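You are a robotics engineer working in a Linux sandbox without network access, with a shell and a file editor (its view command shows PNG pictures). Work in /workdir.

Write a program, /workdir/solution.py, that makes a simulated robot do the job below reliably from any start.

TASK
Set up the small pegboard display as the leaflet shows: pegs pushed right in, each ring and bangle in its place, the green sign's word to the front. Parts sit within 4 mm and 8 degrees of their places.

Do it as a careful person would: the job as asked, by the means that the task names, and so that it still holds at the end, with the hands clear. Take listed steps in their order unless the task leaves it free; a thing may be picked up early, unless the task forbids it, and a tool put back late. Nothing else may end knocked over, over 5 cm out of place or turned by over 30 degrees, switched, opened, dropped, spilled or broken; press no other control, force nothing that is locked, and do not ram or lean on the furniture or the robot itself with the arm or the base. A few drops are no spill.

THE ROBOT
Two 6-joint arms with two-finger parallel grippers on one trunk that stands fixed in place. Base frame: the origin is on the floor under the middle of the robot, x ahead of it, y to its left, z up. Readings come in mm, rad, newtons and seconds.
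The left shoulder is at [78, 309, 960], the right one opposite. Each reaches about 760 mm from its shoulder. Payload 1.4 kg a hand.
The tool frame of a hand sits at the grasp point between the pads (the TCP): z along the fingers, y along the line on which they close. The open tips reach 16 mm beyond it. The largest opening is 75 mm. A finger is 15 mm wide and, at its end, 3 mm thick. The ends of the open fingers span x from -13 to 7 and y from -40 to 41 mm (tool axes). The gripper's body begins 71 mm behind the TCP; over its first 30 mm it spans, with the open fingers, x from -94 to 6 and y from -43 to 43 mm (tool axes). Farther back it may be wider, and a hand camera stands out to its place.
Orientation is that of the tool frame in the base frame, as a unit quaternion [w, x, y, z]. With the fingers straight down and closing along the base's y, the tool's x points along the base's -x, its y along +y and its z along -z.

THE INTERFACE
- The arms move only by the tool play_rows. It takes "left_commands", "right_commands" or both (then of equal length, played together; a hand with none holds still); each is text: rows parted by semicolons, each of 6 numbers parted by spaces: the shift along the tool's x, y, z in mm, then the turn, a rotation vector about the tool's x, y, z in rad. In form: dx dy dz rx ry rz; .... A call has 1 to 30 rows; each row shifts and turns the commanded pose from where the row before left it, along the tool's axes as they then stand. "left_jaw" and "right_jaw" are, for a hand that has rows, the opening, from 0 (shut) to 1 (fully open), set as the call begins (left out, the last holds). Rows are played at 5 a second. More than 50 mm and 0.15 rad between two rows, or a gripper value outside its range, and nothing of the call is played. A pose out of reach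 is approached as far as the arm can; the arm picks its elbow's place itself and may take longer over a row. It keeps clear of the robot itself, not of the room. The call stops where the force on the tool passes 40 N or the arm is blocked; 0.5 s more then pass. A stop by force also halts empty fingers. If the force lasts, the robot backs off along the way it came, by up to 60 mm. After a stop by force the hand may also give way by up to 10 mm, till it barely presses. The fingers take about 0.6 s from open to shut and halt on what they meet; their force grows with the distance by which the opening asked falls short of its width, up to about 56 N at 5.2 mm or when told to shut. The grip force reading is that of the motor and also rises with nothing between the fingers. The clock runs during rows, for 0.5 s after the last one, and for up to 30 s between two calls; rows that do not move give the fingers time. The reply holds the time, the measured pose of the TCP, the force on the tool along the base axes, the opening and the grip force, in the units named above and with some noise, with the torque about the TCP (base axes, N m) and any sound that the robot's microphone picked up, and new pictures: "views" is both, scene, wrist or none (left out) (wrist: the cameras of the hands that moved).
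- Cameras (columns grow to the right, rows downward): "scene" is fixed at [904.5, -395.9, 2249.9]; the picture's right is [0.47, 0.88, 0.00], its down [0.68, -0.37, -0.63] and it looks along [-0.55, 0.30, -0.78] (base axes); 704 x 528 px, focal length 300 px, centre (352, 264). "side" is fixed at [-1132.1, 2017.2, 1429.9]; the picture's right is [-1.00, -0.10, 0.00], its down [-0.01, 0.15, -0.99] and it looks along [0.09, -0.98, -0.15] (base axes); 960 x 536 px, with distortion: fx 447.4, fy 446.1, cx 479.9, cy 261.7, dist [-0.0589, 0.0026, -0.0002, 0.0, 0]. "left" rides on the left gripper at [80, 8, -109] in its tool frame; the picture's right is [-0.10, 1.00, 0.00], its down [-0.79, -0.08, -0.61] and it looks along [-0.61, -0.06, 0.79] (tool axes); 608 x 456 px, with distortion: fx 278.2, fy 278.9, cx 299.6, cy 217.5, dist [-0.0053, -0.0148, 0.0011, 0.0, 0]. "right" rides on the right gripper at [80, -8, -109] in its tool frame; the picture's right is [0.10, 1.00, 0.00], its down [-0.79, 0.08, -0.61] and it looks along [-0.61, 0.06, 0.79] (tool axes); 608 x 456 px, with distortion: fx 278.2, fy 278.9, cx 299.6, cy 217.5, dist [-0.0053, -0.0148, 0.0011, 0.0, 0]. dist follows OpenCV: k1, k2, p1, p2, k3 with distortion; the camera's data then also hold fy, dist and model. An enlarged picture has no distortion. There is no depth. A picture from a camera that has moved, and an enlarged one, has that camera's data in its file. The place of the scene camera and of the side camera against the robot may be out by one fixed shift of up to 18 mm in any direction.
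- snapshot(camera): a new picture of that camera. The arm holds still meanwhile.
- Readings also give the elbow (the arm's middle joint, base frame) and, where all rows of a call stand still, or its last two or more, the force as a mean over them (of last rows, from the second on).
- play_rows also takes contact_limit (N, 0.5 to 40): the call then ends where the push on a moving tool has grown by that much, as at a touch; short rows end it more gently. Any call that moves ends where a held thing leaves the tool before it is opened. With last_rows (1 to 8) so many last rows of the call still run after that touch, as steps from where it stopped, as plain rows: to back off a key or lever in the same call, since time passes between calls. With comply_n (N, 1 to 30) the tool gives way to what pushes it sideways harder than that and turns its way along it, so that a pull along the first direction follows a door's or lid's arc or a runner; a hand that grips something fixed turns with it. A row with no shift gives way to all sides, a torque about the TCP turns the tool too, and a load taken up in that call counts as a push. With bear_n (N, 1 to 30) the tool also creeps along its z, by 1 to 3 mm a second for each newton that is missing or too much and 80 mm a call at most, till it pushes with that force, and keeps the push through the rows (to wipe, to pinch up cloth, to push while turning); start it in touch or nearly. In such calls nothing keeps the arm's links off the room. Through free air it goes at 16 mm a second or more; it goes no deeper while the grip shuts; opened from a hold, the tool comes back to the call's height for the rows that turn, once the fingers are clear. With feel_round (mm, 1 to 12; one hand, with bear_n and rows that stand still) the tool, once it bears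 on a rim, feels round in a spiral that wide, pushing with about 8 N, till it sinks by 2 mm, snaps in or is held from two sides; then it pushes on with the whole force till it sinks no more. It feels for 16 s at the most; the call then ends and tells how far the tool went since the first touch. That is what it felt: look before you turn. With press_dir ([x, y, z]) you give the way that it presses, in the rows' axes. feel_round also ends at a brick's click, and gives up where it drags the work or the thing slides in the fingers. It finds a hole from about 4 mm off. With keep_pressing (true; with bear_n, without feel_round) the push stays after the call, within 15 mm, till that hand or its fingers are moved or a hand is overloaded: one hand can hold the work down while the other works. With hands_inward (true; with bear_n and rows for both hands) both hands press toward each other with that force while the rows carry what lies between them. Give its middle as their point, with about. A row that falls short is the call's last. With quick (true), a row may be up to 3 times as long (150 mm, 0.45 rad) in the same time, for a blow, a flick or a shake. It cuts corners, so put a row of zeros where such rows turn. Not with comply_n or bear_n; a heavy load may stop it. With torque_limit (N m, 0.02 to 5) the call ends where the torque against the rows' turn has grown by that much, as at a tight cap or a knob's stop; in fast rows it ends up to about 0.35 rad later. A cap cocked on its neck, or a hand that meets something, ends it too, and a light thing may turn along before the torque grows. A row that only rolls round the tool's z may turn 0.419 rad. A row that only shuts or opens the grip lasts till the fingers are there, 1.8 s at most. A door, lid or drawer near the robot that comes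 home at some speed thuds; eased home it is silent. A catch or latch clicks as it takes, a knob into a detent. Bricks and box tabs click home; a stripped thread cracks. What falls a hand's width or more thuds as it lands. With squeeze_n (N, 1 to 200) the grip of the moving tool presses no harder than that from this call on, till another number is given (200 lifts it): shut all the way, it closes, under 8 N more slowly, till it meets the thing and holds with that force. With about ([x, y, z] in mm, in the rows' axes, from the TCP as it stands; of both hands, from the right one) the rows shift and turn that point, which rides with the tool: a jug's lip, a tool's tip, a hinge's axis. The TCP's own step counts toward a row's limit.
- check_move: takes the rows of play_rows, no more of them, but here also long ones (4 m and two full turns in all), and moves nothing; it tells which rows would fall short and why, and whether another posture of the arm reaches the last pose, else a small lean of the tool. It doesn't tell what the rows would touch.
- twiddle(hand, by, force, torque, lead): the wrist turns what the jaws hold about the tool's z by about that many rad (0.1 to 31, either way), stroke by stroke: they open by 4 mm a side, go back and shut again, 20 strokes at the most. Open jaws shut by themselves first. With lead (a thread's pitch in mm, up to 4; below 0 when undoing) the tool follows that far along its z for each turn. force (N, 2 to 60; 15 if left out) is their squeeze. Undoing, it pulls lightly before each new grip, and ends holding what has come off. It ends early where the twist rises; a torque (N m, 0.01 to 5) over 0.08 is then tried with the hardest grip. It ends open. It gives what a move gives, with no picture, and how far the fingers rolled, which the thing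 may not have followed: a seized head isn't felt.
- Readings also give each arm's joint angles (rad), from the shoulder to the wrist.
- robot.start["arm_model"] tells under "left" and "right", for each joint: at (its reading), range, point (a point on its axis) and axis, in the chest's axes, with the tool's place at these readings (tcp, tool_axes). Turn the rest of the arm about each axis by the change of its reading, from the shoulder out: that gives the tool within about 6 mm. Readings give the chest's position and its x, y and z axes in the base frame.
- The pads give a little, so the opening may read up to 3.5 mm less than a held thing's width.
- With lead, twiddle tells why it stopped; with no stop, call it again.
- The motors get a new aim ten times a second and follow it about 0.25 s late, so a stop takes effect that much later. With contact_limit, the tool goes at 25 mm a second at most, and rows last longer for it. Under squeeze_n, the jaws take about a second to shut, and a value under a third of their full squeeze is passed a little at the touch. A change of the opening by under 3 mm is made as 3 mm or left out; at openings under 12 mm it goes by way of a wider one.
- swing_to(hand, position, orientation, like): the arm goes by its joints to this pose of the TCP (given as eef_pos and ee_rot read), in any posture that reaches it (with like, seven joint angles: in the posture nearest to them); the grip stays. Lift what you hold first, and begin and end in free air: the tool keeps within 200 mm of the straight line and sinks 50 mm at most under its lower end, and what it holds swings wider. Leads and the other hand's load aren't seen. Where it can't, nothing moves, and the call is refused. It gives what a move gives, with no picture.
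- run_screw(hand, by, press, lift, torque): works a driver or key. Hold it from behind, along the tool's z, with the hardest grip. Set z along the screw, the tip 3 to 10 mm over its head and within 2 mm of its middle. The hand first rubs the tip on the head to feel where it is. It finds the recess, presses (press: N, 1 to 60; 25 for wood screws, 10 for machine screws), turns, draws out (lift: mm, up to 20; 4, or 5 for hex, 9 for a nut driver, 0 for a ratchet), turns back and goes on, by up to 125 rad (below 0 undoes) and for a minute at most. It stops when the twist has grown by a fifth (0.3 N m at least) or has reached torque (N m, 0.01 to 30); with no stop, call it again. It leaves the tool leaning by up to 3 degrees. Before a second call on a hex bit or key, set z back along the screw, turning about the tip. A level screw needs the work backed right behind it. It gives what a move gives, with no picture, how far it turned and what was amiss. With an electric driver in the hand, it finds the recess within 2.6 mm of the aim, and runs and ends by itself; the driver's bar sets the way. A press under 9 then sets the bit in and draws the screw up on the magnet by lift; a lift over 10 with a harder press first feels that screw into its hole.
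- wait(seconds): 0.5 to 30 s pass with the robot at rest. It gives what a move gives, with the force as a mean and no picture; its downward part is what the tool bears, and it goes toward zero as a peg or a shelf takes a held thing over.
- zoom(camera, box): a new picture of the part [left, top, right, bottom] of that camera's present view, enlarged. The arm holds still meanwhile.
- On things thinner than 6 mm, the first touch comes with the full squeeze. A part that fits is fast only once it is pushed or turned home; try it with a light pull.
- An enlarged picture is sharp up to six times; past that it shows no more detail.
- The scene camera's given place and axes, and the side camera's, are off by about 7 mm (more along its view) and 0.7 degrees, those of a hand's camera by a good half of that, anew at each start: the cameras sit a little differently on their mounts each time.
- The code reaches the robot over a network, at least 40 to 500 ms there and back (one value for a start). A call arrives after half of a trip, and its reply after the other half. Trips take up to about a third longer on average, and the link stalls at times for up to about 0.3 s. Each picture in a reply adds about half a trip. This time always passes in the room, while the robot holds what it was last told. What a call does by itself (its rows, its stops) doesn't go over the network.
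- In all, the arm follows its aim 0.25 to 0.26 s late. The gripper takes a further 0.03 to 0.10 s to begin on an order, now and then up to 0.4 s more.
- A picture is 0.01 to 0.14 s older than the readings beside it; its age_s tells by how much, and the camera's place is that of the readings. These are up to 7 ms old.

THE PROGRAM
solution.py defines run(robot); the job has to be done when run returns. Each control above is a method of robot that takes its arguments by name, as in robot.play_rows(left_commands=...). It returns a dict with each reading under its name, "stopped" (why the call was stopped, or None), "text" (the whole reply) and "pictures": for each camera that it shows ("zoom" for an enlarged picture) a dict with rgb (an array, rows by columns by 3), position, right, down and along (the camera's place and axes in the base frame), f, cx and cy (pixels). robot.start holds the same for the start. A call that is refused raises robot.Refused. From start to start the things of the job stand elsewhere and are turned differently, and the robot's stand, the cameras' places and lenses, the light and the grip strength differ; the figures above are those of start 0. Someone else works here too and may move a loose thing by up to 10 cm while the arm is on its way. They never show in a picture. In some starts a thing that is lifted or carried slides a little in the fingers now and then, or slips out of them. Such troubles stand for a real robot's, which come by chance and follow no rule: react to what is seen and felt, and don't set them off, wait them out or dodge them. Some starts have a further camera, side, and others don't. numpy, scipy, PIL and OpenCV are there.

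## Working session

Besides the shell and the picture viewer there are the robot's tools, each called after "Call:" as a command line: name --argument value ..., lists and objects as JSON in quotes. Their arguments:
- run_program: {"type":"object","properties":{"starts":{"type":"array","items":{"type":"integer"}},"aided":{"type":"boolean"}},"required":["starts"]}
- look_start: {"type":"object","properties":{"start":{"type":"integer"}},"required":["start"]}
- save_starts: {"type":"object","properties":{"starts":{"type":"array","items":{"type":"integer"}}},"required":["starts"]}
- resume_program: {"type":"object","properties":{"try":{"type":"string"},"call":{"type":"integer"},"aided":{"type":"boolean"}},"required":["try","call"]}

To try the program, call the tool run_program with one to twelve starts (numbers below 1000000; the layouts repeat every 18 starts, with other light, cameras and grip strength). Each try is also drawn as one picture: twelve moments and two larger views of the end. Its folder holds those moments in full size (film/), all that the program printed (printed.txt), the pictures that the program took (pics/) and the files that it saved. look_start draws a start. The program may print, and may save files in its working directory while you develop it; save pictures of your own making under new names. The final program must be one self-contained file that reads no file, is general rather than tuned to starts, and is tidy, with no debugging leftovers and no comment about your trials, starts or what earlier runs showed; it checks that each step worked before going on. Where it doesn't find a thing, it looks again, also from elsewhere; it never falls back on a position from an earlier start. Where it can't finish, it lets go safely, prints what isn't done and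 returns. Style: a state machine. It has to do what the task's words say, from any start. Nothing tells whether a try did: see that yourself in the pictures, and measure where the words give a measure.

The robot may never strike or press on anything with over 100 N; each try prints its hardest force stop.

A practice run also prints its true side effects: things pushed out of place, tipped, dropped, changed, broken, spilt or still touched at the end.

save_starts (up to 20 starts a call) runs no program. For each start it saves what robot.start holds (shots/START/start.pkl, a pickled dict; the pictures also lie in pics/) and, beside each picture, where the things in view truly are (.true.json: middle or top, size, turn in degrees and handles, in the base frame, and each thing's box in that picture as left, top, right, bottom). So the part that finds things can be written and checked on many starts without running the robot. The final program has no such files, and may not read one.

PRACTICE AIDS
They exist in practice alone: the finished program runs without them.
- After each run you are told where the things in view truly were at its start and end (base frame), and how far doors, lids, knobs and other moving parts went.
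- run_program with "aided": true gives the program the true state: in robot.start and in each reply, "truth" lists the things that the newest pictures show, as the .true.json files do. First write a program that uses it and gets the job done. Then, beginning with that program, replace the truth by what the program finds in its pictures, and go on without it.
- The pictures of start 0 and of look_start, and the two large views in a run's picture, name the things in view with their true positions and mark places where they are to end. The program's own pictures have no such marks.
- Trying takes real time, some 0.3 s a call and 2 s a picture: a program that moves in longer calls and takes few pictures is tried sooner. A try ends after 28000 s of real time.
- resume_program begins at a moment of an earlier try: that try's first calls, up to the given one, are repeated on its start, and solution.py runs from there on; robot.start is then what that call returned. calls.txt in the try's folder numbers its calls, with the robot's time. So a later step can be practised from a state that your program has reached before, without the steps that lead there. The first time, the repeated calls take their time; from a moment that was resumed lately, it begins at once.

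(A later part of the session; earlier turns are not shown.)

```bash
cd /workdir; cat dev/core.py
```

```text
import cv2
import numpy as np
from scipy.optimize import least_squares
from scipy.spatial.transform import Rotation

TABLE = 740.0
UP = np.array([0.0, 0.0, 1.0])
CORNERS = np.array([(x, y, z) for x in (-1, 1) for y in (-1, 1) for z in (-1, 1)], float)


# ---------------------------------------------------------------- geometry

def pose(R=None, p=None):
    T = np.eye(4)
    if R is not None:
        T[:3, :3] = R
    if p is not None:
        T[:3, 3] = p
    return T


def shift(x=0.0, y=0.0, z=0.0):
    return pose(p=[x, y, z])


def rot(vector):
    return cv2.Rodrigues(np.asarray(vector, float))[0]


def log(R):
    return Rotation.from_matrix(R).as_rotvec()


def turn(axis, degrees):
    return pose(rot(np.eye(3)["xyz".index(axis)] * np.radians(degrees)))


def inv(T):
    return np.linalg.inv(T)


def apply(T, points):
    return np.asarray(points, float) @ T[:3, :3].T + T[:3, 3]


def moved(T, by):
    """The pose T shifted along the base axes."""
    return pose(p=by) @ T


def unit(v):
    return v / np.maximum(np.linalg.norm(v, axis=-1, keepdims=True), 1e-9)


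def wrap(angle):
    return (angle + np.pi) % (2 * np.pi) - np.pi


def yaw_of(T):
    return np.degrees(np.arctan2(T[1, 0], T[0, 0]))


def angle_between(a, b):
    return np.degrees(np.arccos(np.clip(unit(a) @ unit(b), -1, 1)))


def hand(heading, pitch, roll=0.0):
    """Tool orientation: fingers leaning by pitch from straight down toward the heading."""
    return turn("z", heading) @ turn("y", 180 - pitch) @ turn("z", roll)


def between(A, B, step=4.0, angle=0.03):
    """Poses on the straight way from A (left out) to B."""
    w, d = log(A[:3, :3].T @ B[:3, :3]), B[:3, 3] - A[:3, 3]
    n = max(1, int(np.ceil(max(np.linalg.norm(d) / step, np.linalg.norm(w) / angle))))
    return [pose(A[:3, :3] @ rot(w * k / n), A[:3, 3] + d * k / n) for k in range(1, n + 1)]


# ---------------------------------------------------------------- kinematics

JOINTS = [0, 1, 3, 4, 5, 6]
LOW = np.array([-2.5, -1.535, 0.30, -1.535, 0.035, -2.059])
HIGH = np.array([2.5, 2.059, 3.054, 1.535, 3.106, 2.059])
SHOULDER, UPPER, FOREARM, CRANK, WRIST, REACH, OFFSET = 20.0, 264.0, 252.2, 0.2402, 74.0, 166.4, 44.0


def chain(base, q):
    """Joint points, joint axes and tool pose for joint angles q (..., 6) of an arm with this base pose."""
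    q = np.asarray(q, float)
    c, s = np.cos(q[..., :1]), np.sin(q[..., :1])
    out, side = np.concatenate([c, s, 0 * c], -1), np.concatenate([-s, c, 0 * c], -1)

    def lean(a):
        return out * np.sin(a)[..., None] + UP * np.cos(a)[..., None]

    a = q[..., 1] + q[..., 2] + q[..., 3]
    shoulder = SHOULDER * out
    elbow = shoulder + UPPER * lean(q[..., 1])
    knuckle = elbow + FOREARM * lean(q[..., 1] + q[..., 2] - CRANK)
    z1, x1 = lean(a), lean(a + np.pi / 2)
    wrist = knuckle + WRIST * z1
    c, s = np.sin(q[..., 4:5]), -np.cos(q[..., 4:5])
    y1, z = side * c + z1 * s, z1 * c - side * s
    c, s = np.cos(q[..., 5:]), np.sin(q[..., 5:])
    x, y = x1 * c + y1 * s, y1 * c - x1 * s
    T = np.zeros(q.shape[:-1] + (4, 4))
    T[..., :3, :] = np.stack([x, y, z, wrist + REACH * z + OFFSET * x], -1)
    T[..., 3, 3] = 1
    points = np.stack([0 * out, shoulder, elbow, knuckle, wrist, wrist], -2)
    return apply(base, points), np.stack([UP + 0 * out, side, side, side, x1, z], -2) @ base[:3, :3].T, base @ T


def forward(base, q):
    return chain(base, q)[2]


def jacobian(base, q, point=None):
    points, axes, T = chain(base, q)
    point = T[:3, 3] if point is None else point
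    return np.vstack([np.cross(axes, point - points).T, axes.T])


def inverse(base, T):
    """Joint angles for tool poses T (..., 4, 4); out of reach they break the elbow's limit."""
    T = inv(base) @ T
    x, z = T[..., :3, 0], T[..., :3, 2]
    w = T[..., :3, 3] - REACH * z - OFFSET * x
    q0 = np.arctan2(w[..., 1], w[..., 0])
    out = np.stack([np.cos(q0), np.sin(q0), 0 * q0], -1)
    side = np.cross(UP, out)
    b = np.arcsin(np.clip(-(z * side).sum(-1), -1, 1))
    a = np.arctan2((z * out).sum(-1), z[..., 2])
    z1 = out * np.sin(a)[..., None] + UP * np.cos(a)[..., None]
    y1 = side * np.cos(b)[..., None] + z1 * np.sin(b)[..., None]
    q5 = np.arctan2((x * y1).sum(-1), (x * np.cross(side, z1)).sum(-1))
    k = w - WRIST * z1
    r, h = (k * out).sum(-1) - SHOULDER, k[..., 2]
    bend = np.arccos(np.clip((r * r + h * h - UPPER ** 2 - FOREARM ** 2) / (2 * UPPER * FOREARM), -1, 1))
    q1 = np.arctan2(r, h) - np.arctan2(FOREARM * np.sin(bend), UPPER + FOREARM * np.cos(bend))
    return np.stack([q0, q1, bend + CRANK, wrap(a - q1 - bend - CRANK), b + np.pi / 2, q5], -1)


def slack(q):
    """Distance in rad from the nearest joint limit; the stretched elbow counts as one."""
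    return np.minimum(q - LOW - [0, 0, 0.15, 0, 0.1, 0], HIGH - q - [0, 0, 0, 0, 0.1, 0]).min(-1)


def gravity(base, q):
    """Torque (N m) of the arm's own weight on each joint."""
    points, axes, T = chain(base, q)
    tool = T[..., :3, 3] - 30 * T[..., :3, 0] - 100 * T[..., :3, 2]
    middles = [(points[..., i, :] + points[..., i + 1, :]) / 2 for i in range(1, 5)] + [tool]
    torque = np.zeros(np.shape(q))
    for last, (mass, middle) in enumerate(zip((1.2, 1.0, 0.45, 0.4, 0.7), middles), 1):
        arm = np.cross(middle[..., None, :] - points, -9.81e-3 * mass * UP)
        torque += (arm * axes).sum(-1) * (np.arange(6) <= last)
    return torque


# ---------------------------------------------------------------- collision model

FIN = np.array([(-3, 12, 4), (2, 12, 4), (-8, 3, 5), (1, 3, 5), (-14, -9, 6), (0, -9, 6), (-22, -22, 7),
                (-2, -22, 7), (-32, -37, 9), (-3, -37, 9), (-50, -53, 11), (-27, -55, 11), (-5, -55, 11),
                (-82, -67, 12), (-62, -65, 12)], float)
PALM = np.array([(x, y, -82, 13) for x in (-82, -58, -32, -7) for y in (-31, 0, 31)]
                + [(-44, 0, -115, 32), (-44, 0, -150, 32), (-44, 0, -180, 32), (-82, 0, -102, 15),
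                   (20, 0, -105, 13), (55, 0, -115, 13), (96, 0, -126, 24)], float)


def hand_balls(gap):
    """Spheres (x, y, z, radius) in the tool frame that stand for the gripper and its camera."""
    fins = [np.c_[FIN[:, 0], s * (gap / 2 + FIN[:, 2] * 0.9 - 2), FIN[:, 1:]] for s in (-1, 1)]
    return np.vstack(fins + [PALM])


def arm_balls(base, q, balls):
    """Centres (..., n, 3) and radii of the arm's spheres together with the tool's spheres."""
    points, axes, T = chain(base, q)
    shoulder, elbow, knuckle, wrist = (points[..., i, :] for i in (1, 2, 3, 4))
    links = ([shoulder + (elbow - shoulder) * t for t in (0.1, 0.4, 0.7, 1.0)]
             + [elbow + (knuckle - elbow) * t for t in (0.25, 0.5, 0.75, 1.0)]
             + [wrist - 62 * axes[..., 4, :], (wrist + knuckle) / 2 - 45 * axes[..., 4, :]])
    tool = np.einsum("...ij,nj->...ni", T[..., :3, :3], balls[:, :3]) + T[..., None, :3, 3]
    return np.concatenate([np.stack(links, -2), tool], -2), np.r_[[45] * 4, [40] * 4, 42, 30, balls[:, 3]]


class Box:
    """A solid box, given by the pose of its middle and its half size."""

    def __init__(self, T, half):
        self.pose, self.half = T, np.array(half, float)
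        span = np.abs(T[:3, :3]) @ self.half
        self.low, self.high = T[:3, 3] - span, T[:3, 3] + span

    def beyond(self, local):
        return np.abs(local) - self.half

    def distance(self, points):
        d = self.beyond((points - self.pose[:3, 3]) @ self.pose[:3, :3])
        return np.linalg.norm(np.maximum(d, 0), axis=-1) + np.minimum(d.max(-1), 0)

    def balls(self, radius):
        """Spheres that fill the solid."""
        radius = min(radius, max(self.half))
        ticks = [np.linspace(-1, 1, int(np.ceil(max(h - radius, 0) * 1.6 / radius)) + 1) * max(h - radius, 0)
                 for h in self.half]
        grid = apply(self.pose, np.stack(np.meshgrid(*ticks), -1).reshape(-1, 3))
        return np.c_[grid, np.full(len(grid), radius)][self.distance(grid) < 0]

    def crossing(self, eye, points):
        """Where the lines from the eye (0) to the points (1) enter and leave the box."""
        start = apply(inv(self.pose), eye)
        way = apply(inv(self.pose), points) - start
        way = np.where(np.abs(way) < 1e-9, 1e-9, way)
        a, b = (-self.half - start) / way, (self.half - start) / way
        return np.maximum(np.minimum(a, b).max(1), 0), np.minimum(np.maximum(a, b).min(1), 0.995)

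    def hides(self, eye, points):
        """Which points have the solid between them and the eye."""
        return np.less(*self.crossing(eye, points))


class Can(Box):
    """A cylinder about z, which may have a bore."""
    bore = -np.inf

    def bored(self, radius):
        self.bore = radius
        return self

    def beyond(self, local):
        r = np.hypot(local[..., 0], local[..., 1])
        return np.stack([np.maximum(r - self.half[0], self.bore - r), np.abs(local[..., 2]) - self.half[2]], -1)

    def hides(self, eye, points):
        hit = super().hides(eye, points)
        if hit.any():
            along = np.linspace(*self.crossing(eye, points[hit]), 24)[..., None]
            hit[hit] = (self.distance(eye + along * (points[hit] - eye)) < 0).any(0)
        return hit


def distances(centres, radii, solids):
    """Least distance of spheres (..., n) from each of the solids (..., k); far ones count as 30 mm away."""
    flat = centres.reshape(-1, len(radii), 3)
    low, high = flat.min(0) - radii[:, None] - 30, flat.max(0) + radii[:, None] + 30
    found = np.full(centres.shape[:-2] + (len(solids),), 30.0)
    for k, solid in enumerate(solids):
        near = np.all((solid.high > low) & (solid.low < high), 1)
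        if near.any():
            found[..., k] = (solid.distance(centres[..., near, :]) - radii[near]).min(-1)
    return found


def least_distance(centres, radii, solids):
    return distances(centres, radii, solids).min(-1, initial=30.0)


TRUNK = [Box(shift(0, 0, 830), (162, 520, 28)), Box(shift(-60, 0, 1200), (55, 70, 330)),
         Box(shift(60, 300, 900), (50, 50, 65)), Box(shift(60, -300, 900), (50, 50, 65))]


# ---------------------------------------------------------------- one arm

class Trouble(Exception):
    """A step could not be done as planned."""


BAND = np.array([3.0, 12.5, 6.0, 11.0, 7.5, 5.5]) / 1000
STIFFNESS = np.array([80.0, 80.0, 80.0, 10.0, 10.0, 10.0])
SWEEP = np.array([1.0, 1.0, 1.0, 0.7, 0.5, 0.3])


class Arm:
    """One arm. Poses given to it and taken from it are true ones: readings plus the calibrated errors."""

    def __init__(self, robot, name):
        self.robot, self.name = robot, name
        self.sign = 1 if name == "left" else -1
        self.base = self.stand = shift(60.0, 300.0 * self.sign, round(robot.start["chest position"][2]))
        self.offset, self.play, self.flex = np.zeros(6), np.zeros(6), np.zeros(6)
        self.bias, self.way = np.zeros(6), np.zeros(6)
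        self.other, self.read, self.grey = None, None, np.zeros(3)
        self.load, self.forces, self.routes, self.synchronous = np.zeros((0, 4)), {}, 0, True
        self.update(robot.start)
        self.command = forward(self.stand, self.read)
        picture = robot.start["pictures"][name]
        self.mount = inv(self.command) @ camera_pose(picture)

    def update(self, reply):
        q = np.array(reply[self.name + "_joint angles"])[JOINTS]
        if self.name == "left":
            q = q * [-1, 1, 1, 1, -1, -1] + [0, 0, 0, 0, np.pi, 0]
        w, x, y, z = reply[self.name + "_ee_rot"]
        T = forward(self.stand, q)
        miss = np.r_[reply[self.name + "_eef_pos"] - T[:3, 3],
                     log(Rotation.from_quat([x, y, z, w]).as_matrix() @ T[:3, :3].T)]
        weight = np.array([10, 10, 10, 1500, 1500, 1500.0])
        rows = np.vstack([jacobian(self.stand, q) * weight[:, None], np.eye(6) * 2500])
        q = q + np.linalg.lstsq(rows, np.r_[miss * weight, np.zeros(6)], rcond=None)[0]
        if self.read is not None:
            self.way = np.clip(self.way + (q - self.read) / 0.003, -1, 1)
        self.read = q
        self.gap = reply[self.name + "_finger_gap"]
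        self.force = np.array(reply.get(self.name + "_mean force", reply[self.name + "_force"]))

    def effort(self, q):
        """Joint torques (N m) for the forces that the tool is to exert: (point of the tool, force) by name."""
        points, axes, T = chain(self.base, q)
        torque = np.zeros(np.shape(q))
        for point, force in self.forces.values():
            torque += (np.cross((T[..., :3, :3] @ point + T[..., :3, 3])[..., None, :] - points, force) * axes).sum(-1)
        return torque / 1000

    def strain(self, q, way, effort=None):
        """The side of its backlash that each joint lies on, and the torque on it."""
        torque = gravity(self.base, q) - (self.effort(q) if effort is None else effort)
        return np.clip(torque / [0.1, 0.1, 0.1, 0.03, 0.03, 0.03] - way, -1, 1), torque

    def error(self, q, way, effort=None):
        side, torque = self.strain(q, way, effort)
        return self.offset + self.play * side + self.flex * torque

    def aim(self, read):
        """The command under which the joints stay at these readings."""
        return read + self.bias + self.effort(read) / STIFFNESS

    @property
    def lag(self):
        """How far the command lies beyond what holds the joints where they are."""
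        return inverse(self.stand, self.command) - self.aim(self.read)

    @property
    def q(self):
        return self.read + self.error(self.read, self.way)

    @property
    def pose(self):
        return forward(self.base, self.q)

    def to_read(self, q, way=0.0):
        return q - self.error(q, way)

    def solve(self, T):
        return inverse(self.base, T)

    def room(self, q):
        """How far true joint angles q are from the limits, which hold for the readings."""
        return slack(self.to_read(q))

    def clearances(self, q, solids, gap=None, load=None):
        """Distances (mm) of the arm and what it holds from the table, the trunk, its own shoulder and each solid."""
        balls = hand_balls(self.gap if gap is None else gap)
        centres, radii = arm_balls(self.base, q, np.vstack([balls, self.load if load is None else load]))
        table, others = (centres[..., 2] - radii).min(-1) - TABLE + 3, distances(centres, radii, solids)
        centres, radii = arm_balls(self.stand, self.to_read(q), balls)
        own = np.linalg.norm(centres[..., 10:, None, :] - centres[..., None, :2, :], axis=-1) - radii[10:, None] - radii[:2]
        robot = [table, least_distance(centres[..., 4:, :], radii[4:] + 14 * (radii[4:] > 35), TRUNK), own.min((-1, -2))]
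        return np.concatenate([np.stack(robot, -1), others], -1)

    def clearance(self, q, solids, gap=None, load=None):
        return self.clearances(q, solids, gap, load).min(-1)

    def apart(self, q, gap=None, load=None, other=None):
        """Least distance from the other arm."""
        load = self.load if load is None else load
        mine, r = arm_balls(self.base, q, np.vstack([hand_balls(self.gap if gap is None else gap), load]))
        o = self.other
        theirs, s = arm_balls(o.base, o.q if other is None else other, np.vstack([hand_balls(o.gap), o.load]))
        square = (mine ** 2).sum(-1)[..., None] + (theirs ** 2).sum(-1) - 2 * mine @ theirs.T
        return (np.sqrt(np.maximum(square, 0)) - r[:, None] - s).min((-1, -2))

    def route(self, goal, solids, margin=18.0, upright=None):
        """A free way through joint space to the goal, as a list of corners."""
        start = self.q

        def free(q):
            return np.c_[self.clearances(q, solids), self.apart(q) - 15]

        ends = np.array([start, goal])
        near = free(ends) - 2
        if upright is not None:
            least_upright = min(0.9, (forward(self.base, ends)[:, 2, :3] @ upright).min() - 0.05)

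        def advance(a, b):
            """The farthest free point on the straight way from a to b."""
            line = np.linspace(a, b, int(np.abs(b - a).max() / 0.025) + 2)
            for first in range(1, len(line), 24):
                q = line[first:first + 24]
                need = np.minimum(margin, (near + 60 * np.abs(q[:, None] - ends).max(-1, keepdims=True)).min(1))
                barred = np.any(free(q) < need, 1)
                if upright is not None:
                    barred |= forward(self.base, q)[:, 2, :3] @ upright < least_upright
                if barred.any():
                    return line[max(first + barred.argmax() - 3, 0)]
            return b

        def grow(tree, aim):
            way = min(tree, key=lambda w: np.linalg.norm((w[-1] - aim) * SWEEP))
            tree.append(way + [advance(way[-1], aim)])
            return tree[-1]

        def shortened(way):
            """Leaves out the corners that are not needed."""
            if len(way) < 3:
                return way
            k = next(k for k in range(len(way) - 1, 0, -1) if k == 1 or advance(way[0], way[k]) is way[k])
            return way[:1] + shortened(way[k:])

        if advance(start, goal) is goal:
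            return [goal]
        random = np.random.default_rng(self.routes)
        trees, self.routes = [[[start]], [[goal]]], self.routes + 1
        for spread in np.geomspace(0.15, 1.0, 24):
            vias = start + (goal - start) * random.uniform(0, 1, (60, 1)) + random.normal(0, spread, (60, 6))
            shifted = np.tile(forward(self.base, ends), (30, 1, 1))
            shifted[:, :3, 3] += random.normal((-50, 0, 120), 150, (60, 3)) * (spread + 0.15)
            vias = random.permutation(np.vstack([vias, self.solve(shifted)]))
            vias = vias[(self.room(vias) > 0.05) & (free(vias).min(1) > margin + 2)]
            for k, via in enumerate(vias[:30]):
                out = grow(trees[k % 2], via)
                back = grow(trees[1 - k % 2], out[-1])
                if back[-1] is out[-1]:
                    way = (out + back[-2::-1])[::1 - 2 * (k % 2)]
                    halves = [q for a, b in zip(way, way[1:]) for q in (a, (a + b) / 2)]
                    return shortened(halves + [goal])[1:]
            margin = max(margin - 0.5, 10.0)
        raise Trouble("no free way for the %s arm" % self.name)

    def rows(self, commands):
        """Text rows that take the commanded pose through the given commanded joint angles."""
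        text, self.played = [], [self.command]
        for T in forward(self.stand, np.clip(commands, LOW + 0.004, HIGH - 0.004)):
            step = inv(self.command) @ T
            row = np.r_[step[:3, 3].round(3), log(step[:3, :3]).round(6)]
            self.command = self.command @ pose(rot(row[3:]), row[:3])
            self.played.append(self.command)
            text.append(" ".join("%.6f" % v for v in row))
        return "; ".join(text)

    def spaced(self, commands, step, start=None):
        """Commanded joint angles, evenly spaced so that no row is longer than the step."""
        path = [inverse(self.stand, self.command) if start is None else start]
        for q in commands:
            path += list(np.linspace(path[-1], q, int(np.abs(q - path[-1]).max() / 0.01) + 2)[1:])
        path = np.array(path)
        T = forward(self.stand, path)
        travel = np.linalg.norm(np.diff(T[:, :3, 3], axis=0), axis=1) / step
        swing = np.linalg.norm(np.diff(T[:, :3, :3], axis=0), axis=(1, 2)) / np.sqrt(2) / 0.12
        length = np.r_[0, np.cumsum(np.maximum(np.maximum(travel, swing), np.abs(np.diff(path, axis=0)).max(1) / 0.15))]
        n = max(1, int(np.ceil(length[-1])))
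        ticks = np.arange(1, n + 1, dtype=float)
        if n > 2:
            ticks = np.r_[0.4, ticks[:-1], n - 0.5, n - 0.15, n]
        return np.stack([np.interp(ticks * length[-1] / n, length, path[:, j]) for j in range(6)], -1)

    def primed(self, commands, step):
        """Like spaced, but the first command, which takes up the slack of the joints, gets rows of its own."""
        return np.vstack([self.spaced(commands[:1], 20.0), self.spaced(commands, step, commands[0])])

    def send(self, commands, **options):
        """Plays commanded joint angles; tells whether all of them ran."""
        if "jaw" in options:
            options[self.name + "_jaw"] = float(np.clip(options.pop("jaw") / 75.0, 0, 1))
        for first in range(0, len(commands), 30):
            options[self.name + "_commands"] = self.rows(commands[first:first + 30])
            try:
                reply = self.robot.play_rows(**options)
            except self.robot.Refused as refusal:
                self.command = self.played[0]
                raise Trouble("the %s arm refuses: %s" % (self.name, refusal))
            if not self.take(reply):
                return False
        return True

    def take(self, reply):
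        self.update(reply)
        self.other.update(reply)
        self.reply = reply
        if reply["stopped"] or "reach" in reply["text"]:
            self.command, self.synchronous = forward(self.stand, self.read), False
            return False
        return True

    def synchronise(self):
        """After a stop the robot's commanded pose is known only roughly; this sets it to the one that is noted."""
        x, y, z, w = Rotation.from_matrix(self.command[:3, :3]).as_quat()
        try:
            reply = self.robot.swing_to(hand=self.name, position=self.command[:3, 3].tolist(), orientation=[w, x, y, z],
                                        like=self.reply[self.name + "_joint angles"])
        except self.robot.Refused:
            return
        self.synchronous = self.take(reply)

    def lead(self, path):
        """Commands for the start and the end of each step of a path: each joint is led in the way that it goes."""
        way, last, commands = self.way.copy(), self.q, []
        for q in path:
            way = np.clip(way + (q - last) / 0.003, -1, 1)
            commands += [self.aim(self.to_read(end, way)) + BAND * way for end in (last, q)]
            last = q
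        return commands, way

    def follow(self, path, step=35.0, learn=0.5, **options):
        """Moves through true joint angles; tells whether it got to the end without a stop."""
        dense = [self.q]
        for q in path:
            dense += list(np.linspace(dense[-1], q, int(np.abs(q - dense[-1]).max() / 0.03) + 2)[1:])
        commands, way = self.lead(dense[1:])
        before = self.read
        if not self.send(self.primed(commands, step), **options):
            return False
        sure = (np.abs(way) == 1) & (np.abs(self.read - before) > 0.01)
        self.bias += np.where(sure, learn * (self.lag - BAND * way), 0)
        self.way = np.where(sure, way, self.way)
        return True

    def line(self, goal, step=20.0, **options):
        """Moves the tool straight to a pose."""
        path = self.solve(np.array(between(self.pose, goal, 8.0, 0.05)))
        if self.room(path).min() < min(-0.02, self.room(self.q) - 0.02):
            raise Trouble("the %s arm does not reach" % self.name)
        return self.follow(path, step, **options)

    def go(self, goal, solids, step=40.0, **options):
        """Moves by a free way to a pose or to true joint angles."""
        goal = self.solve(goal) if np.ndim(goal) == 2 else np.asarray(goal, float)
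        if self.room(goal) < -0.02:
            raise Trouble("the %s arm does not reach" % self.name)
        self.escape(solids)
        if not self.follow(self.route(goal, solids, **options), step) or self.short_of(forward(self.base, goal)):
            raise Trouble("the %s arm was held up on its way" % self.name)
        if not self.synchronous and self.clearance(self.q, solids) > 15:
            self.synchronise()

    def short_of(self, goal):
        return np.linalg.norm(self.pose[:3, 3] - goal[:3, 3]) > 28

    def escape(self, solids):
        """Steps straight away from what the arm is touching or nearly touching."""
        for _ in range(4):
            T = self.pose
            ways = unit(np.array([UP, -T[:3, 2], UP - T[:3, 2], (-1, 0, 0), (-1, 0, 1), (0, 1, 1), (0, -1, 1), (1, 0, 1)]))
            q = self.solve(np.array([[moved(T, d * way) for d in (0, 5, 10, 16)] for way in ways]))
            free = np.minimum(self.clearance(q, solids), 12) - 100 * (self.room(q) < min(0, self.room(self.q)) - 0.01)
            k = int(free.sum(1).argmax())
            if free[k, 0] > 3 or free[k, -1] < free[k, 0] + 2 or not self.line(moved(T, 16 * ways[k]), 8.0):
                return

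    def rest(self, rows=0, **options):
        """Takes the lead off all joints, so that friction holds the arm where it is, and waits for some rows."""
        return self.send(list(self.spaced([self.aim(self.read)], 10.0)) + [self.aim(self.read)] * rows, **options)

    def settle(self, goal, point=(0, 0, 0), tolerance=0.7, lever=40.0, weights=None, tries=14):
        """Nudges single joints until a point of the tool is where the goal pose has it."""
        scale = np.diag([1, 1, 1, lever, lever, lever])
        if weights is not None:
            scale[:3, :3] = weights
        extra, misses = np.full(6, -0.002), []
        for _ in range(tries):
            T = self.pose
            here = apply(T, point)
            miss = scale @ np.r_[apply(goal, point) - here, log(goal[:3, :3] @ T[:3, :3].T)]
            misses.append(np.linalg.norm(miss))
            if misses[-1] < tolerance or (len(misses) > 4 and min(misses[-4:]) > max(0.8 * misses[-5], 2.0)):
                break
            rows = scale @ jacobian(self.base, self.q, here)
            choices = []
            for mask in SUBSETS:
                step = np.zeros(6)
                step[mask] = np.linalg.lstsq(rows[:, mask], miss, rcond=None)[0]
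                noise = (0.0012 * np.linalg.norm(rows[:, mask])) ** 2
                choices.append((np.sum((miss - rows @ step) ** 2) + 0.5 * noise + 1e3 * step @ step, step))
            step = min(choices, key=lambda c: c[0])[1]
            way, before = np.sign(step), self.read
            backlash = self.error(before, np.where(way == 0, self.way, way)) - self.error(before, self.way)
            commands = [self.aim(before + part - backlash) + way * (BAND + extra) for part in (0, step)]
            if not self.send(self.primed(commands, 10.0)):
                return np.inf
            went = (self.read - before) * way
            short = np.abs(step - backlash) - went
            extra += np.where(way != 0, np.clip(np.where(went < 0.0005, 0.002, 0.5 * short), -0.002, 0.003), 0)
            self.bias += np.where((way != 0) & (went > 0.001), 0.25 * (self.lag - BAND * way), 0)
        else:
            T = self.pose
            miss = scale @ np.r_[apply(goal, point) - apply(T, point), log(goal[:3, :3] @ T[:3, :3].T)]
        return np.linalg.norm(miss)

    def grip(self, gap, squeeze=200, rows=5):
        """Sets the fingers while the arm stands still."""
        self.rest(rows, jaw=gap, squeeze_n=squeeze)


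SUBSETS = [np.array([bool(n >> j & 1) for j in range(6)]) for n in range(1, 64)]


def camera_pose(picture):
    axes = np.array([picture["right"], picture["down"], picture["along"]]).T
    return pose(Rotation.from_matrix(axes).as_matrix(), picture["position"])
```

```bash
cd /workdir; cat dev/cal.py dev/see.py
```

```text
from core import *
#BEGIN


# ---------------------------------------------------------------- pictures

class View:
    """A picture of a hand camera with the arm's state at that moment."""

    def __init__(self, arm, picture):
        self.arm, self.read, self.way, self.gap = arm, arm.read, arm.way, arm.gap
        self.effort = arm.effort(arm.read)
        self.rgb = np.ascontiguousarray(picture["rgb"][..., :3])
        self.size = np.array(self.rgb.shape[1::-1])
        self.f = np.array([picture["f"], picture.get("fy", picture["f"])])
        self.centre = np.array([picture["cx"], picture["cy"]])
        self.dist = np.array(picture.get("dist", np.zeros(5)), float)
        self.wobble, self.blurs = np.zeros(6), {}
        self.place()
        self.open = self.free()

    def blurred(self, sigma):
        sigma = max(round(sigma * 2) / 2, 0.5)
        if sigma not in self.blurs:
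            self.blurs = {sigma: cv2.GaussianBlur(self.rgb.astype(np.float32), (0, 0), sigma)}
        return self.blurs[sigma]

    def place(self):
        self.q = self.read + self.arm.error(self.read, self.way, self.effort) + self.wobble
        self.tool = forward(self.arm.base, self.q)
        self.pose = self.tool @ self.arm.mount
        self.eye = self.pose[:3, 3]

    def corrected(self, by):
        self.pose = by @ self.pose
        self.eye = self.pose[:3, 3]
        return self

    def project(self, points):
        """Pixels of points in the base frame; points behind the camera land far outside."""
        local = (np.asarray(points) - self.eye) @ self.pose[:3, :3]
        x = local[..., :2] / np.maximum(local[..., 2:], 1e-3)
        r = np.minimum((x ** 2).sum(-1, keepdims=True), 2.5)
        k1, k2, p1, p2, _ = self.dist
        cross = 2 * x[..., :1] * x[..., 1:]
        x = x * (1 + k1 * r + k2 * r * r) + cross * [p1, p2] + (r + 2 * np.minimum(x * x, 2.5)) * [p2, p1]
        return x * self.f + self.centre

    def normalised(self, pixels):
        K = np.array([[self.f[0], 0, self.centre[0]], [0, self.f[1], self.centre[1]], [0, 0, 1]])
        return cv2.undistortPoints(np.reshape(pixels, (-1, 1, 2)).astype(float), K, self.dist)[:, 0]

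    def rays(self, pixels):
        return unit(np.c_[self.normalised(pixels), np.ones(len(pixels))] @ self.pose[:3, :3].T)

    def on_plane(self, pixels, z):
        rays = self.rays(pixels)
        return self.eye + rays * ((z - self.eye[2]) / np.minimum(rays[:, 2], -1e-3))[:, None]

    def free(self, margin=(3, 1.5, 3)):
        """Mask of the pixels that the own gripper leaves free, with a margin (mm) along the tool's axes."""
        mask = np.full(self.rgb.shape[:2], 255, np.uint8)
        half = self.gap / 2
        tip = [(6, 0, 16), (6, 3.5, 16), (-7, 0, 16), (-7, 3.5, 16)]
        neck = [(6, 0, -10), (6, 8, -10), (-21, 0, -10), (-21, 6, -10)]
        waist = [(6, 0, -34), (6, 14, -34), (-40, 0, -34), (-40, 10, -34)]
        root = [(6, 0, -52), (6, 22, -52), (-63, 0, -52), (-63, 18, -52), (6, 28, -71), (-94, 0, -60), (-94, 28, -71)]
        solids = [[(x, s * (half + y), z) for x, y, z in part] for s in (-1, 1)
                  for part in (tip + neck, neck + waist, waist + root)]
        solids.append([(x, y, z) for x in (6, -94) for y in (-half - 28, half + 28) for z in (-61, -78)])
        solids.append([(x, y, z) for x in (6, -94) for y in (-45, 45) for z in (-71, -105)])
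        solids.append([(x, y, z) for x in (-12, -94) for y in (-34, 34) for z in (-91, -150)])
        for solid in solids:
            points = apply(self.tool, (np.array(solid)[:, None] + CORNERS * margin).reshape(-1, 3))
            hull = cv2.convexHull(np.clip(self.project(points), -2e4, 2e4).round().astype(np.int32))
            cv2.fillConvexPoly(mask, hull, 0)
        return mask

    def sample(self, image, points, border=0):
        """Values of an image of this view at a grid of points in the base frame."""
        pixels = np.clip(self.project(points), -1e4, 1e4).astype(np.float32)
        return cv2.remap(image, pixels[..., 0], pixels[..., 1], cv2.INTER_LINEAR, borderValue=border)


def ground(x0, x1, y0, y1, step, z):
    x, y = np.meshgrid(np.arange(x0, x1, step), np.arange(y0, y1, step), indexing="ij")
    return np.stack([x, y, np.full(x.shape, float(z))], -1)


# ---------------------------------------------------------------- self-calibration

def features(view):
    """SIFT points of the picture as it looks from straight above: normalised pixels, descriptors, places."""
    grey, free = cv2.cvtColor(view.rgb, cv2.COLOR_RGB2GRAY), view.free(9.0)
    sift, found = cv2.SIFT_create(contrastThreshold=0.015, enable_precise_upscale=True), []
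    for x, y in ((x, y) for x in (100, 600) for y in (-700, -350, 0, 350)):
        grid = ground(x - 32, x + 532, y - 32, y + 382, 1.0, TABLE + 15)
        steep = (view.eye[2] - TABLE) / np.linalg.norm(grid - view.eye, axis=-1) > 0.42
        mask = cv2.erode((view.sample(free, grid) > 250) * steep * np.uint8(255), np.ones((9, 9), np.uint8))
        mask = np.pad(mask[32:-32, 32:-32], 32)
        if mask.any():
            keys, descriptors = sift.detectAndCompute(view.sample(grey, grid), mask)
            found += [(k.response, grid[0, 0] + [k.pt[1], k.pt[0], 0], descriptors[n]) for n, k in enumerate(keys)]
    found = sorted(found, key=lambda f: -f[0])[:1500]
    places, descriptors = np.reshape([f[1] for f in found], (-1, 3)), np.reshape([f[2] for f in found], (-1, 128))
    local = apply(inv(view.pose), places)
    return local[:, :2] / local[:, 2:], np.sqrt(descriptors / descriptors.sum(1, keepdims=True)), places


def directions(view, x):
    return unit(np.c_[x, np.ones(len(x))] @ view.pose[:3, :3].T)


def match(views, found, gate):
    """Pairs (view, point, view, point) that look alike and whose rays pass within the gate (rad)."""
    pairs = []
    for i, a in enumerate(views):
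        for j, b in enumerate(views[:i]):
            if min(len(found[i][0]), len(found[j][0])) < 2:
                continue
            ra, rb = directions(a, found[i][0]), directions(b, found[j][0])
            plane = unit(np.cross(a.eye - b.eye, ra))
            likeness = np.where(np.abs(plane @ rb.T) < gate, found[i][1] @ found[j][1].T, 0)
            best, rows = likeness.argmax(1), np.arange(len(ra))
            first, mutual = likeness[rows, best], likeness.argmax(0)[best] == rows
            likeness[rows, best] = 0
            good = mutual & (first > 0.9) & (1 - first < 0.55 * (1 - likeness.max(1)))
            good &= np.linalg.norm(found[i][2] - found[j][2][best], axis=1) < 250
            pairs += [(i, k, j, best[k]) for k in rows[good]]
    return pairs


def chains(pairs):
    """Joins pairs into tracks over several views."""
    track_of = {}
    for i, k, j, m in pairs:
        a, b = track_of.setdefault((i, k), {(i, k)}), track_of.setdefault((j, m), {(j, m)})
        if a is not b and not {v for v, _ in a} & {v for v, _ in b}:
            a |= b
            track_of.update({member: a for member in b})
    return [sorted(t) for t in {id(t): t for t in track_of.values()}.values() if len(t) > 1]


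USUAL_PLAY = 0.002
USUAL_FLEX = np.array([0.8, 0.85, 0.4, 3.0, 3.5, 3.0]) / 1000
SPREAD = np.r_[[0.05] * 6, [0.0005] * 6, np.array([0.1, 0.2, 0.3, 0.7, 0.7, 0.7]) / 1000,
               [3.0, 3.0, 5.0], [0.006] * 3, [4.0] * 3, [0.006] * 2]
WOBBLE = 0.001


def adjust(views, found, tracks, scales, state):
    """Bundle adjustment of both arms' joint errors and camera mounts; returns the points and their misfit."""
    arms = list(state)
    point = np.array([n for n, track in enumerate(tracks) for _ in track])
    seen_by = np.array([i for track in tracks for i, _ in track])
    x = np.array([found[i][0][k] for track in tracks for i, k in track])
    size = len(SPREAD) * len(arms)
    prior = 1 / np.r_[np.tile(SPREAD, len(arms)), np.full(6 * len(views), WOBBLE)] ** 2

    def total(values):
        out = np.zeros((len(tracks),) + values.shape[1:])
        np.add.at(out, point, values)
        return out

    weight = np.ones(len(x))
    for scale in scales:
        poses = np.array([v.pose for v in views])[seen_by]
        R, eye = poses[:, :3, :3], poses[:, :3, 3]
        ray = unit(np.einsum("nij,nj->ni", R, np.c_[x, np.ones(len(x))]))
        across = (np.eye(3) - ray[:, :, None] * ray[:, None, :]) * weight[:, None, None]
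        pull = np.diag([0, 0, 1e-5])
        points = np.linalg.solve(total(across) + pull + 1e-9 * np.eye(3),
                                 total(across @ eye[..., None]) + pull @ [[0], [0], [TABLE]])[..., 0]
        arm = points[point] - eye
        local = np.einsum("nji,nj->ni", R, arm)
        depth = np.maximum(local[:, 2], 50)
        misfit = 278 * (x - local[:, :2] / depth[:, None])
        lens = np.concatenate([np.broadcast_to(np.eye(2), (len(x), 2, 2)), -(local[:, :2] / depth[:, None])[..., None]], 2)
        by_point = 278 / depth[:, None, None] * lens @ R.transpose(0, 2, 1)
        by_view = np.concatenate([-by_point, np.cross(by_point, arm[:, None])], 2)
        sound = (local[:, 2] > 80) & (np.abs(points[point, 2] - TABLE - 120) < 150 + 3 * scale)
        weight = sound / (1 + (misfit ** 2).sum(1) / scale ** 2) ** 2 + 1e-6
        w = (weight * sound / max(0.5, 0.4 * scale) ** 2)[:, None, None]
        own = np.linalg.inv(total(w * by_point.transpose(0, 2, 1) @ by_point) + 1e-6 * np.eye(3))
        mixed = np.zeros((len(tracks), len(views), 6, 3))
        mixed[point, seen_by] = w * by_view.transpose(0, 2, 1) @ by_point
        mixed = mixed.reshape(len(tracks), -1, 3)
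        reduced = mixed @ own
        H = -np.tensordot(reduced, mixed, ([0, 2], [0, 2]))
        g = -np.einsum("nij,nj->i", reduced, total((w * by_point * misfit[..., None]).sum(1)))
        A = np.zeros((6 * len(views), len(prior)))
        for i, view in enumerate(views):
            mine, rows = seen_by == i, slice(6 * i, 6 * i + 6)
            H[rows, rows] += np.einsum("nki,nkj->ij", w[mine] * by_view[mine], by_view[mine])
            g[rows] += np.einsum("nki,nk->i", w[mine] * by_view[mine], misfit[mine])
            J, first = jacobian(view.arm.base, view.q, view.eye), arms.index(view.arm) * len(SPREAD)
            tilt = np.vstack([np.cross(np.eye(3)[:2], view.eye - view.arm.base[:3, 3]).T, np.eye(3, 2)])
            side, torque = view.arm.strain(view.read, view.way, view.effort)
            A[rows, first:first + len(SPREAD)] = np.c_[J, J * side, J * torque,
                                                       np.kron(np.eye(2), view.pose[:3, :3]), np.eye(6, 3), tilt]
            A[rows, size + 6 * i:size + 6 * i + 6] = J
        values = np.concatenate([state[a][0] for a in arms] + [v.wobble for v in views])
        values += np.linalg.solve(A.T @ H @ A + np.diag(prior), A.T @ g - prior * values)
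        for a, new in zip(arms, np.split(values[:size], len(arms))):
            state[a][0] = new
            a.offset, a.play, a.flex = new[:6], USUAL_PLAY + new[6:12], USUAL_FLEX + new[12:18]
            a.mount = state[a][1] @ pose(rot(new[21:24]), new[18:21])
            a.base = a.stand @ pose(rot(np.r_[new[27:], 0]), new[24:27])
        for view, wobble in zip(views, values[size:].reshape(-1, 6)):
            view.wobble = wobble
            view.place()
    good = sound & (np.linalg.norm(misfit, axis=1) < 1.5)
    return points[total(good * 1.0) >= 3], np.bincount(seen_by[good], minlength=len(views))


def calibrate(views):
    """Finds the arms' true kinematics from the survey; returns the points seen and the support of each view."""
    state = {v.arm: [np.zeros(len(SPREAD)), v.arm.mount] for v in views}
    found = [features(v) for v in views]
    pairs = match(views, found, 0.3)
    pairs = pairs[::len(pairs) // 4000 + 1]
    adjust(views, found, [[p[:2], p[2:]] for p in pairs], (60, 40, 25, 15, 10, 6, 4, 3, 2, 2), state)
    return adjust(views, found, chains(match(views, found, 0.012)), (4, 3, 2, 1.5, 1.2, 1, 1, 1), state)
from cal import *
#BEGIN


# ---------------------------------------------------------------- shapes of the parts

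def circle(centre, u, v, radius, n):
    """Points and tangents of a circle in the plane of the unit vectors u and v."""
    a = (np.arange(n) + 0.5)[:, None] * 2 * np.pi / n
    return centre + radius * (np.cos(a) * u + np.sin(a) * v), np.cos(a) * v - np.sin(a) * u


class Block:
    """A box about its middle, less some boxes (middle, half size) and bores (middle, axis, radius, half length)."""

    def __init__(self, size, cuts=(), bores=(), spacing=4.0):
        self.half, self.bores = np.array(size) / 2, bores
        self.cuts = [(np.array(c, float), np.array(h, float)) for c, h in cuts]
        points, tangents = [], []
        for middle, half in [(np.zeros(3), self.half)] + self.cuts:
            low, high = np.maximum(middle - half, -self.half), np.minimum(middle + half, self.half)
            for k, (along, u, v) in enumerate(np.roll(np.eye(3), -k, 0) for k in range(3)):
                n = max(3, int((high - low)[k] / spacing))
                line = (low[k] + (high - low)[k] * (np.arange(n) + 0.5) / n)[:, None] * along
                for corner in (a * u + b * v for a in (low, high) for b in (low, high)):
                    around = sum(self.inside(line + corner + 0.2 * (a * u + b * v)) * 1 for a in (-1, 1) for b in (-1, 1))
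                    points.append((line + corner)[around % 2 == 1])
                    tangents.append(np.tile(along, (len(points[-1]), 1)))
        for middle, axis, radius, length in bores:
            along, u, v = np.roll(np.eye(3), -axis, 0)
            for end in (-1, 1):
                if abs(middle[axis] + end * length) >= self.half[axis]:
                    centre = np.array(middle) * (1 - along) + end * along * self.half
                    for found, part in zip((points, tangents), circle(centre, u, v, radius, 12 + int(radius))):
                        found.append(part)
        self.points, self.tangents = np.vstack(points), np.vstack(tangents)

    def inside(self, p):
        solid = np.all(np.abs(p) < self.half, -1)
        for middle, half in self.cuts:
            solid &= np.any(np.abs(p - middle) > half, -1)
        candidates = p[solid]
        kept = np.ones(len(candidates), bool)
        for middle, axis, radius, length in self.bores:
            d = (candidates - middle) ** 2
            kept &= (d[:, axis] > length ** 2) | (d.sum(1) - d[:, axis] > radius ** 2)
        solid[solid] = kept
        return solid

    def edges(self, eye):
        return self.points, self.tangents, np.ones(len(self.points), bool)


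class Turned:
    """A body turned about z, from its outline of (radius, z) with z rising; it may have a bore."""

    def __init__(self, outline, bore=0.0, creases=()):
        self.r, self.z = np.array(outline, float).T
        self.bore, self.half = bore, np.array([self.r.max(), self.r.max(), self.z.max()])
        rims = list(outline) + ([(bore, self.z[0]), (bore, self.z[-1])] if bore else [])
        circles = [circle([0, 0, z], np.eye(3)[0], np.eye(3)[1], r, min(int(4 + 4 * r), 28 + int(r))) for r, z in rims]
        self.points, self.tangents = (np.vstack(part) for part in zip(*circles))
        self.sharp = np.concatenate([[k in creases or k >= len(outline)] * len(c[0]) for k, c in enumerate(circles)])

    def inside(self, p):
        r = np.hypot(p[..., 0], p[..., 1])
        return (r < np.interp(p[..., 2], self.z, self.r, 0, 0)) & (r > self.bore)

    def edges(self, eye):
        z = np.arange(self.z[0] + 0.4, self.z[-1], 1.5)
        r = np.interp(z, self.z, self.r)
        slope = (np.interp(z + 0.05, self.z, self.r) - r) / 0.05
        c = (r - slope * (z - eye[2])) / max(np.hypot(eye[0], eye[1]), 1e-6)
        z, r, slope, c = (np.tile(v[np.abs(c) < 1], 2) for v in (z, r, slope, c))
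        a = np.arctan2(eye[1], eye[0]) + np.arccos(c) * np.repeat([-1, 1], len(c) // 2)
        points = np.c_[r * np.cos(a), r * np.sin(a), z]
        tangents = unit(np.c_[slope * np.cos(a), slope * np.sin(a), np.ones(len(a))])
        return np.vstack([self.points, points]), np.vstack([self.tangents, tangents]), np.r_[self.sharp, z > 1e9]


HOLES = {(row, column): np.array([0.0, 90.0 - 45 * column, 82.5 - 45 * row]) for row in range(4) for column in range(5)}
FOOT = Block((125, 300, 34), [((8.25, 0, 17), (9.4, 130.7, 28))], spacing=5.0)
BOARD = Block((18, 260, 235), bores=[(h, 0, 5.0, 10) for h in HOLES.values()], spacing=4.0)
SHELF = Block((50, 140, 17), [((0, y, -8.5), (30, 7.7, 7)) for y in (-45, 45)],
              [((0, y, 8.5), 2, 15.8, 4) for y in (-36, 36)], 3.0)
SIGN = Block((31.5, 140, 44.6), [((0, 0, -22.3), (9.8, 80, 14))], spacing=3.0)
PEG = Turned([(6.3, -39), (9, -36), (9, -32), (7, -30.2), (7, 21.3), (4.9, 21.5), (4.9, 37.4), (3.6, 38.8)], 0, (0, 1, 2))
CONE = Turned([(12.5, -24), (13.9, -22.6), (13.9, -13.5), (4.35, 22), (1.2, 24)], 0, (0,))
RING = Turned([(10.6, -4.5), (11.4, -2.2), (11.4, 2.2), (10.6, 4.5)], 9.0, (3, 0))
RINGED = Turned([(12.5, -24), (13.9, -22.6), (13.9, -13.5), (8.8, 5.4), (10.6, 5.5), (11.4, 7.8), (11.4, 12.2), (10.6, 14.5),
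                 (9, 14.55), (6.35, 14.6), (4.35, 22), (1.2, 24)], 0, (0, 4, 7, 8))
BANGLE = Turned([(34.45, -8), (36.15, -4.3), (37.25, -1.2), (37.25, 1.2), (36.15, 4.3), (34.45, 8)], 31.65, (0, 5))


# ---------------------------------------------------------------- fitting a shape to pictures

def tint(rgb):
    """Brightness, redness and blueness, as logarithms."""
    r, g, b = np.moveaxis(np.log(np.asarray(rgb, np.float32) + 8), -1, 0)
    return np.stack([(r + g + b) / 3, r - g, b - g], -1)


# Hue and its tolerance in degrees, least and greatest saturation, against the grey of the mat.
COLOURS = {"foot": (-58, 14, 0.36, 0.8), "board": (-60, 22, 0.09, 0.27), "peg": (-51, 9, 0.36, 0.85),
           "pine": (-63, 12, 0.25, 0.7), "shelf": (-39, 12, 0.2, 0.55), "cone": (146, 18, 0.22, 2.0),
           "gold": (-62, 14, 0.15, 0.8), "orange": (-61, 12, 0.55, 3.0), "pink": (22, 16, 0.25, 3.0),
           "purple": (58, 16, 0.3, 3.0), "teal": (-175, 16, 0.3, 3.0), "green": (-148, 18, 0.15, 2.0)}


def likeness(tints, colour):
    """How well tints match a colour, from 0 to 1; None stands for any colour."""
    if colour is None:
        return np.ones(tints.shape[:-1])
    hue, tolerance, least, most = COLOURS[colour]
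    off = wrap(np.arctan2(tints[..., 2], tints[..., 1]) - np.radians(hue)) / np.radians(tolerance)
    saturation = np.maximum(np.hypot(tints[..., 1], tints[..., 2]), 1e-3)
    return 1 / (1 + off ** 4) / (1 + (least / saturation) ** 8) / (1 + (saturation / most) ** 8)


def balance(views):
    """Takes each camera's grey from the mat."""
    grid = ground(220, 700, -350, 250, 6, TABLE)
    for arm in {v.arm for v in views}:
        tints = np.vstack([tint(v.sample(v.rgb, grid))[v.sample(v.open, grid) > 250] for v in views if v.arm is arm])
        bins, counts = np.unique((tints[:, 1:] / 0.04).round(), axis=0, return_counts=True)
        arm.grey = np.median(tints[np.abs(tints[:, 1:] - 0.04 * bins[counts.argmax()]).max(1) < 0.06], 0)


def hidden(eye, points, boxes):
    return np.any([box.hides(eye, points) for box in boxes] + [np.zeros(len(points), bool)], 0)


def outline(shape, T, view, boxes):
    """Visible edge points of a shape: places, pixels, normals in the picture, and whether they bound the shape."""
    eye = apply(inv(T), view.eye)
    points, tangents, sharp = shape.edges(eye)
    world = apply(T, points)
    pixels = view.project(world)
    keep = np.all((pixels > 3) & (pixels < view.size - 4), 1) & ~hidden(view.eye, world, boxes)
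    keep[keep] = view.open[tuple(pixels[keep].astype(int).T[::-1])] > 0
    back = unit(eye - points)
    keep &= np.linalg.norm(np.cross(back, tangents), axis=1) > 0.25
    points, tangents, sharp, back = points[keep], tangents[keep], sharp[keep], back[keep]
    across = unit(np.cross(back, tangents))
    steps = np.geomspace(0.4, 2 * shape.half.max(), 16)[:, None, None]
    front = np.array([shape.inside(points + s * 0.2 * across + steps * back).any(0) for s in (-1, 1)])
    behind = np.array([shape.inside(points + s * 0.2 * across - np.r_[0 * steps[:1], steps] * back).any(0) for s in (-1, 1)])
    body = front | behind
    bound = body[0] != body[1]
    keep = bound | (sharp & ~front.all(0) & body[0])
    across *= np.where(body[1] & bound, -1, 1)[:, None]
    points, across, tangents = points[keep], across[keep], tangents[keep]
    pixels = view.project(apply(T, points))
    along = unit(view.project(apply(T, points + 0.1 * tangents)) - pixels)
    normals = along[:, ::-1] * [1, -1]
    normals *= np.sign((normals * (view.project(apply(T, points + 0.1 * across)) - pixels)).sum(1))[:, None]
    return points, pixels, normals, bound[keep]


def edge_candidates(view, colour, pixels, normals, bound, reach):
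    """The edges on each normal within the reach: offsets (px), strengths, and how well they suit the colour."""
    step = max(0.7, reach / 28)
    s = np.arange(-int(reach / step) - 4, int(reach / step) + 5) * step
    image = view.blurred(step * 0.7)
    lines = 0
    for side in (-1.2 * step, 0, 1.2 * step):
        at = ((pixels + side * normals[:, ::-1] * [1, -1])[:, None] + s[:, None] * normals[:, None]).astype(np.float32)
        lines = lines + cv2.remap(image, at[..., 0], at[..., 1], cv2.INTER_LINEAR, borderMode=cv2.BORDER_REPLICATE) / 3
    change = np.linalg.norm(lines[:, 2:] - lines[:, :-2], axis=-1)
    like = np.maximum(likeness(tint(lines) - view.arm.grey, colour), 0.7 * (colour == "board") * (lines.min(-1) > 215))
    peak, before, after = change[:, 3:-3], change[:, 2:-4], change[:, 4:-2]
    offsets = s[4:-4] + step * 0.5 * (before - after) / np.minimum(before + after - 2 * peak, -1e-6) * (peak >= before) * (peak > after)
    inner, outer = np.maximum(like[:, :-8], like[:, 2:-6]), like[:, 8:]
    if colour == "cone":
        # The glossy cone mirrors the room along its outline and shows its own colour only farther in.
        deep = (0.6 * pixels + 0.4 * pixels.mean(0))[None].astype(np.float32)
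        deep = tint(cv2.remap(image, deep[..., 0], deep[..., 1], cv2.INTER_LINEAR)) - view.arm.grey
        inner = np.maximum(inner, 0.8 * np.percentile(likeness(deep, colour), 75))
    belongs = np.where(bound[:, None], 0.3 * inner + 0.7 * np.clip(inner - outer, 0, 1), 0.6 * np.maximum(inner, outer))
    contrast = peak / (lines[:, 4:-4].mean(-1) + 40)
    return offsets, contrast ** 2 / (contrast ** 2 + 0.07 ** 2) * (peak >= before) * (peak > after), belongs + 0.03


class Fit:
    """A fitted pose, how many points of its outline were in view, and the shares of them that the pictures bear out:
    by an edge of the thing's colour (support), and by any edge at all."""

    def __init__(self, T, seen, support, edges):
        self.pose, self.seen, self.support, self.edges = T, seen, support, edges
        self.merit = 0.4 * support + 0.6 * edges


def fit(shape, colour, start, views, freedom, reach=6.0, boxes=(), frame=None, blind=False):
    """Moves a shape from its starting pose until its edges lie on those of the pictures; a blind fit takes any edge.

    freedom: standard deviations (mm, degrees) of the pose along and about the axes of the frame.
    A seventh unknown lets the whole outline swell or shrink, as bright parts of a picture spill over dark ones."""
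    frame = start if frame is None else frame
    prior = np.diag(1 / np.r_[freedom[:3], np.radians(freedom[3:]), 0.4] ** 2)
    axes, T, total = frame[:3, :3], start, np.zeros(6)
    for search in (reach, reach / 2, min(reach / 4, 1.5), 0.0):
        pivot = apply(T @ inv(start), frame[:3, 3])
        rows, candidates = [], []
        for view in views:
            points, pixels, normals, bound = outline(shape, T, view, boxes)
            if len(points) < 5:
                continue
            world = apply(T, points)
            slope = np.stack([((view.project(world + 0.1 * a) - pixels) * normals).sum(1) / 0.1 for a in np.eye(3)], 1)
            scale = np.median(np.linalg.norm(slope, axis=1))
            grain = max(0.8, 0.14 * scale)
            wide = max(search * scale, 4 * grain)
            offsets, edge, belongs = edge_candidates(view, colour, pixels, normals, bound, wide)
            plain, suited = edge * np.where(bound, 0.33, 0.6)[:, None], edge * belongs
            best = np.argsort(-(plain if blind else suited + 0.01 * edge), 1)[:, :5]
            rows.append(np.c_[slope @ axes, np.cross(world - pivot, slope) @ axes, bound] / grain)
            candidates.append([np.take_along_axis(values, best, 1) for values in (offsets / grain, plain, suited)]
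                              + [np.full((len(points), 1), wide / grain)])
        if not rows:
            return Fit(start, 0, 0.0, 0.0)
        J = np.vstack(rows)
        offsets, plain, suited, wide = (np.vstack(part) for part in zip(*candidates))
        step = np.zeros(7)
        for narrow in np.geomspace(0.5, 0.18, 10):
            sigma = np.maximum(wide * narrow, 0.9)
            weight = (plain if blind else suited) * np.exp(-0.5 * ((offsets - (J @ step)[:, None]) / sigma) ** 2)
            share = weight / (weight.sum(1, keepdims=True) + 0.12)
            w = share.sum(1) / sigma[:, 0] ** 2 / 4
            aim = (share * offsets).sum(1) / (share.sum(1) + 1e-9)
            step = np.linalg.solve(J.T @ (J * w[:, None]) + prior, J.T @ (w * aim) - prior @ np.r_[total, 0])
        total += step[:6]
        T = pose(rot(axes @ step[3:6]), pivot + axes @ step[:3]) @ pose(p=-pivot) @ T
    near = np.abs(offsets - (J @ step)[:, None]) < 2
    return Fit(T, len(J), *(float(np.mean((strength * near).max(1) > 0.2)) for strength in (suited, plain)))


def careful_fit(shape, colour, start, views, freedom, reach, boxes, frame, variants):
    """A fit that, unless it is beyond doubt, is weighed against blind ones and against those from varied poses."""
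    def fitted(T, search, blind=False):
        return fit(shape, colour, T, views, freedom, search, boxes, T @ inv(start) @ frame, blind)

    def worth(f):
        moves = np.linalg.norm(f.pose[:3, 3] - start[:3, 3])
        return f.merit + 0.03 * (f is first) - 0.03 * min(moves / reach, 2) - (f.seen < 0.6 * first.seen)

    first = fitted(start, reach)
    if first.merit > 0.93 or not first.seen:
        return first
    rivals = [first, fitted(start, 2.0, True), fitted(first.pose, 1.0, True), fitted(start, reach, True)]
    best = max(rivals, key=worth)
    if best.merit < 0.93:
        rivals += [fitted(T, 4.0, first.support < 0.6) for T in variants(best.pose)]
    return max(rivals, key=worth)
```

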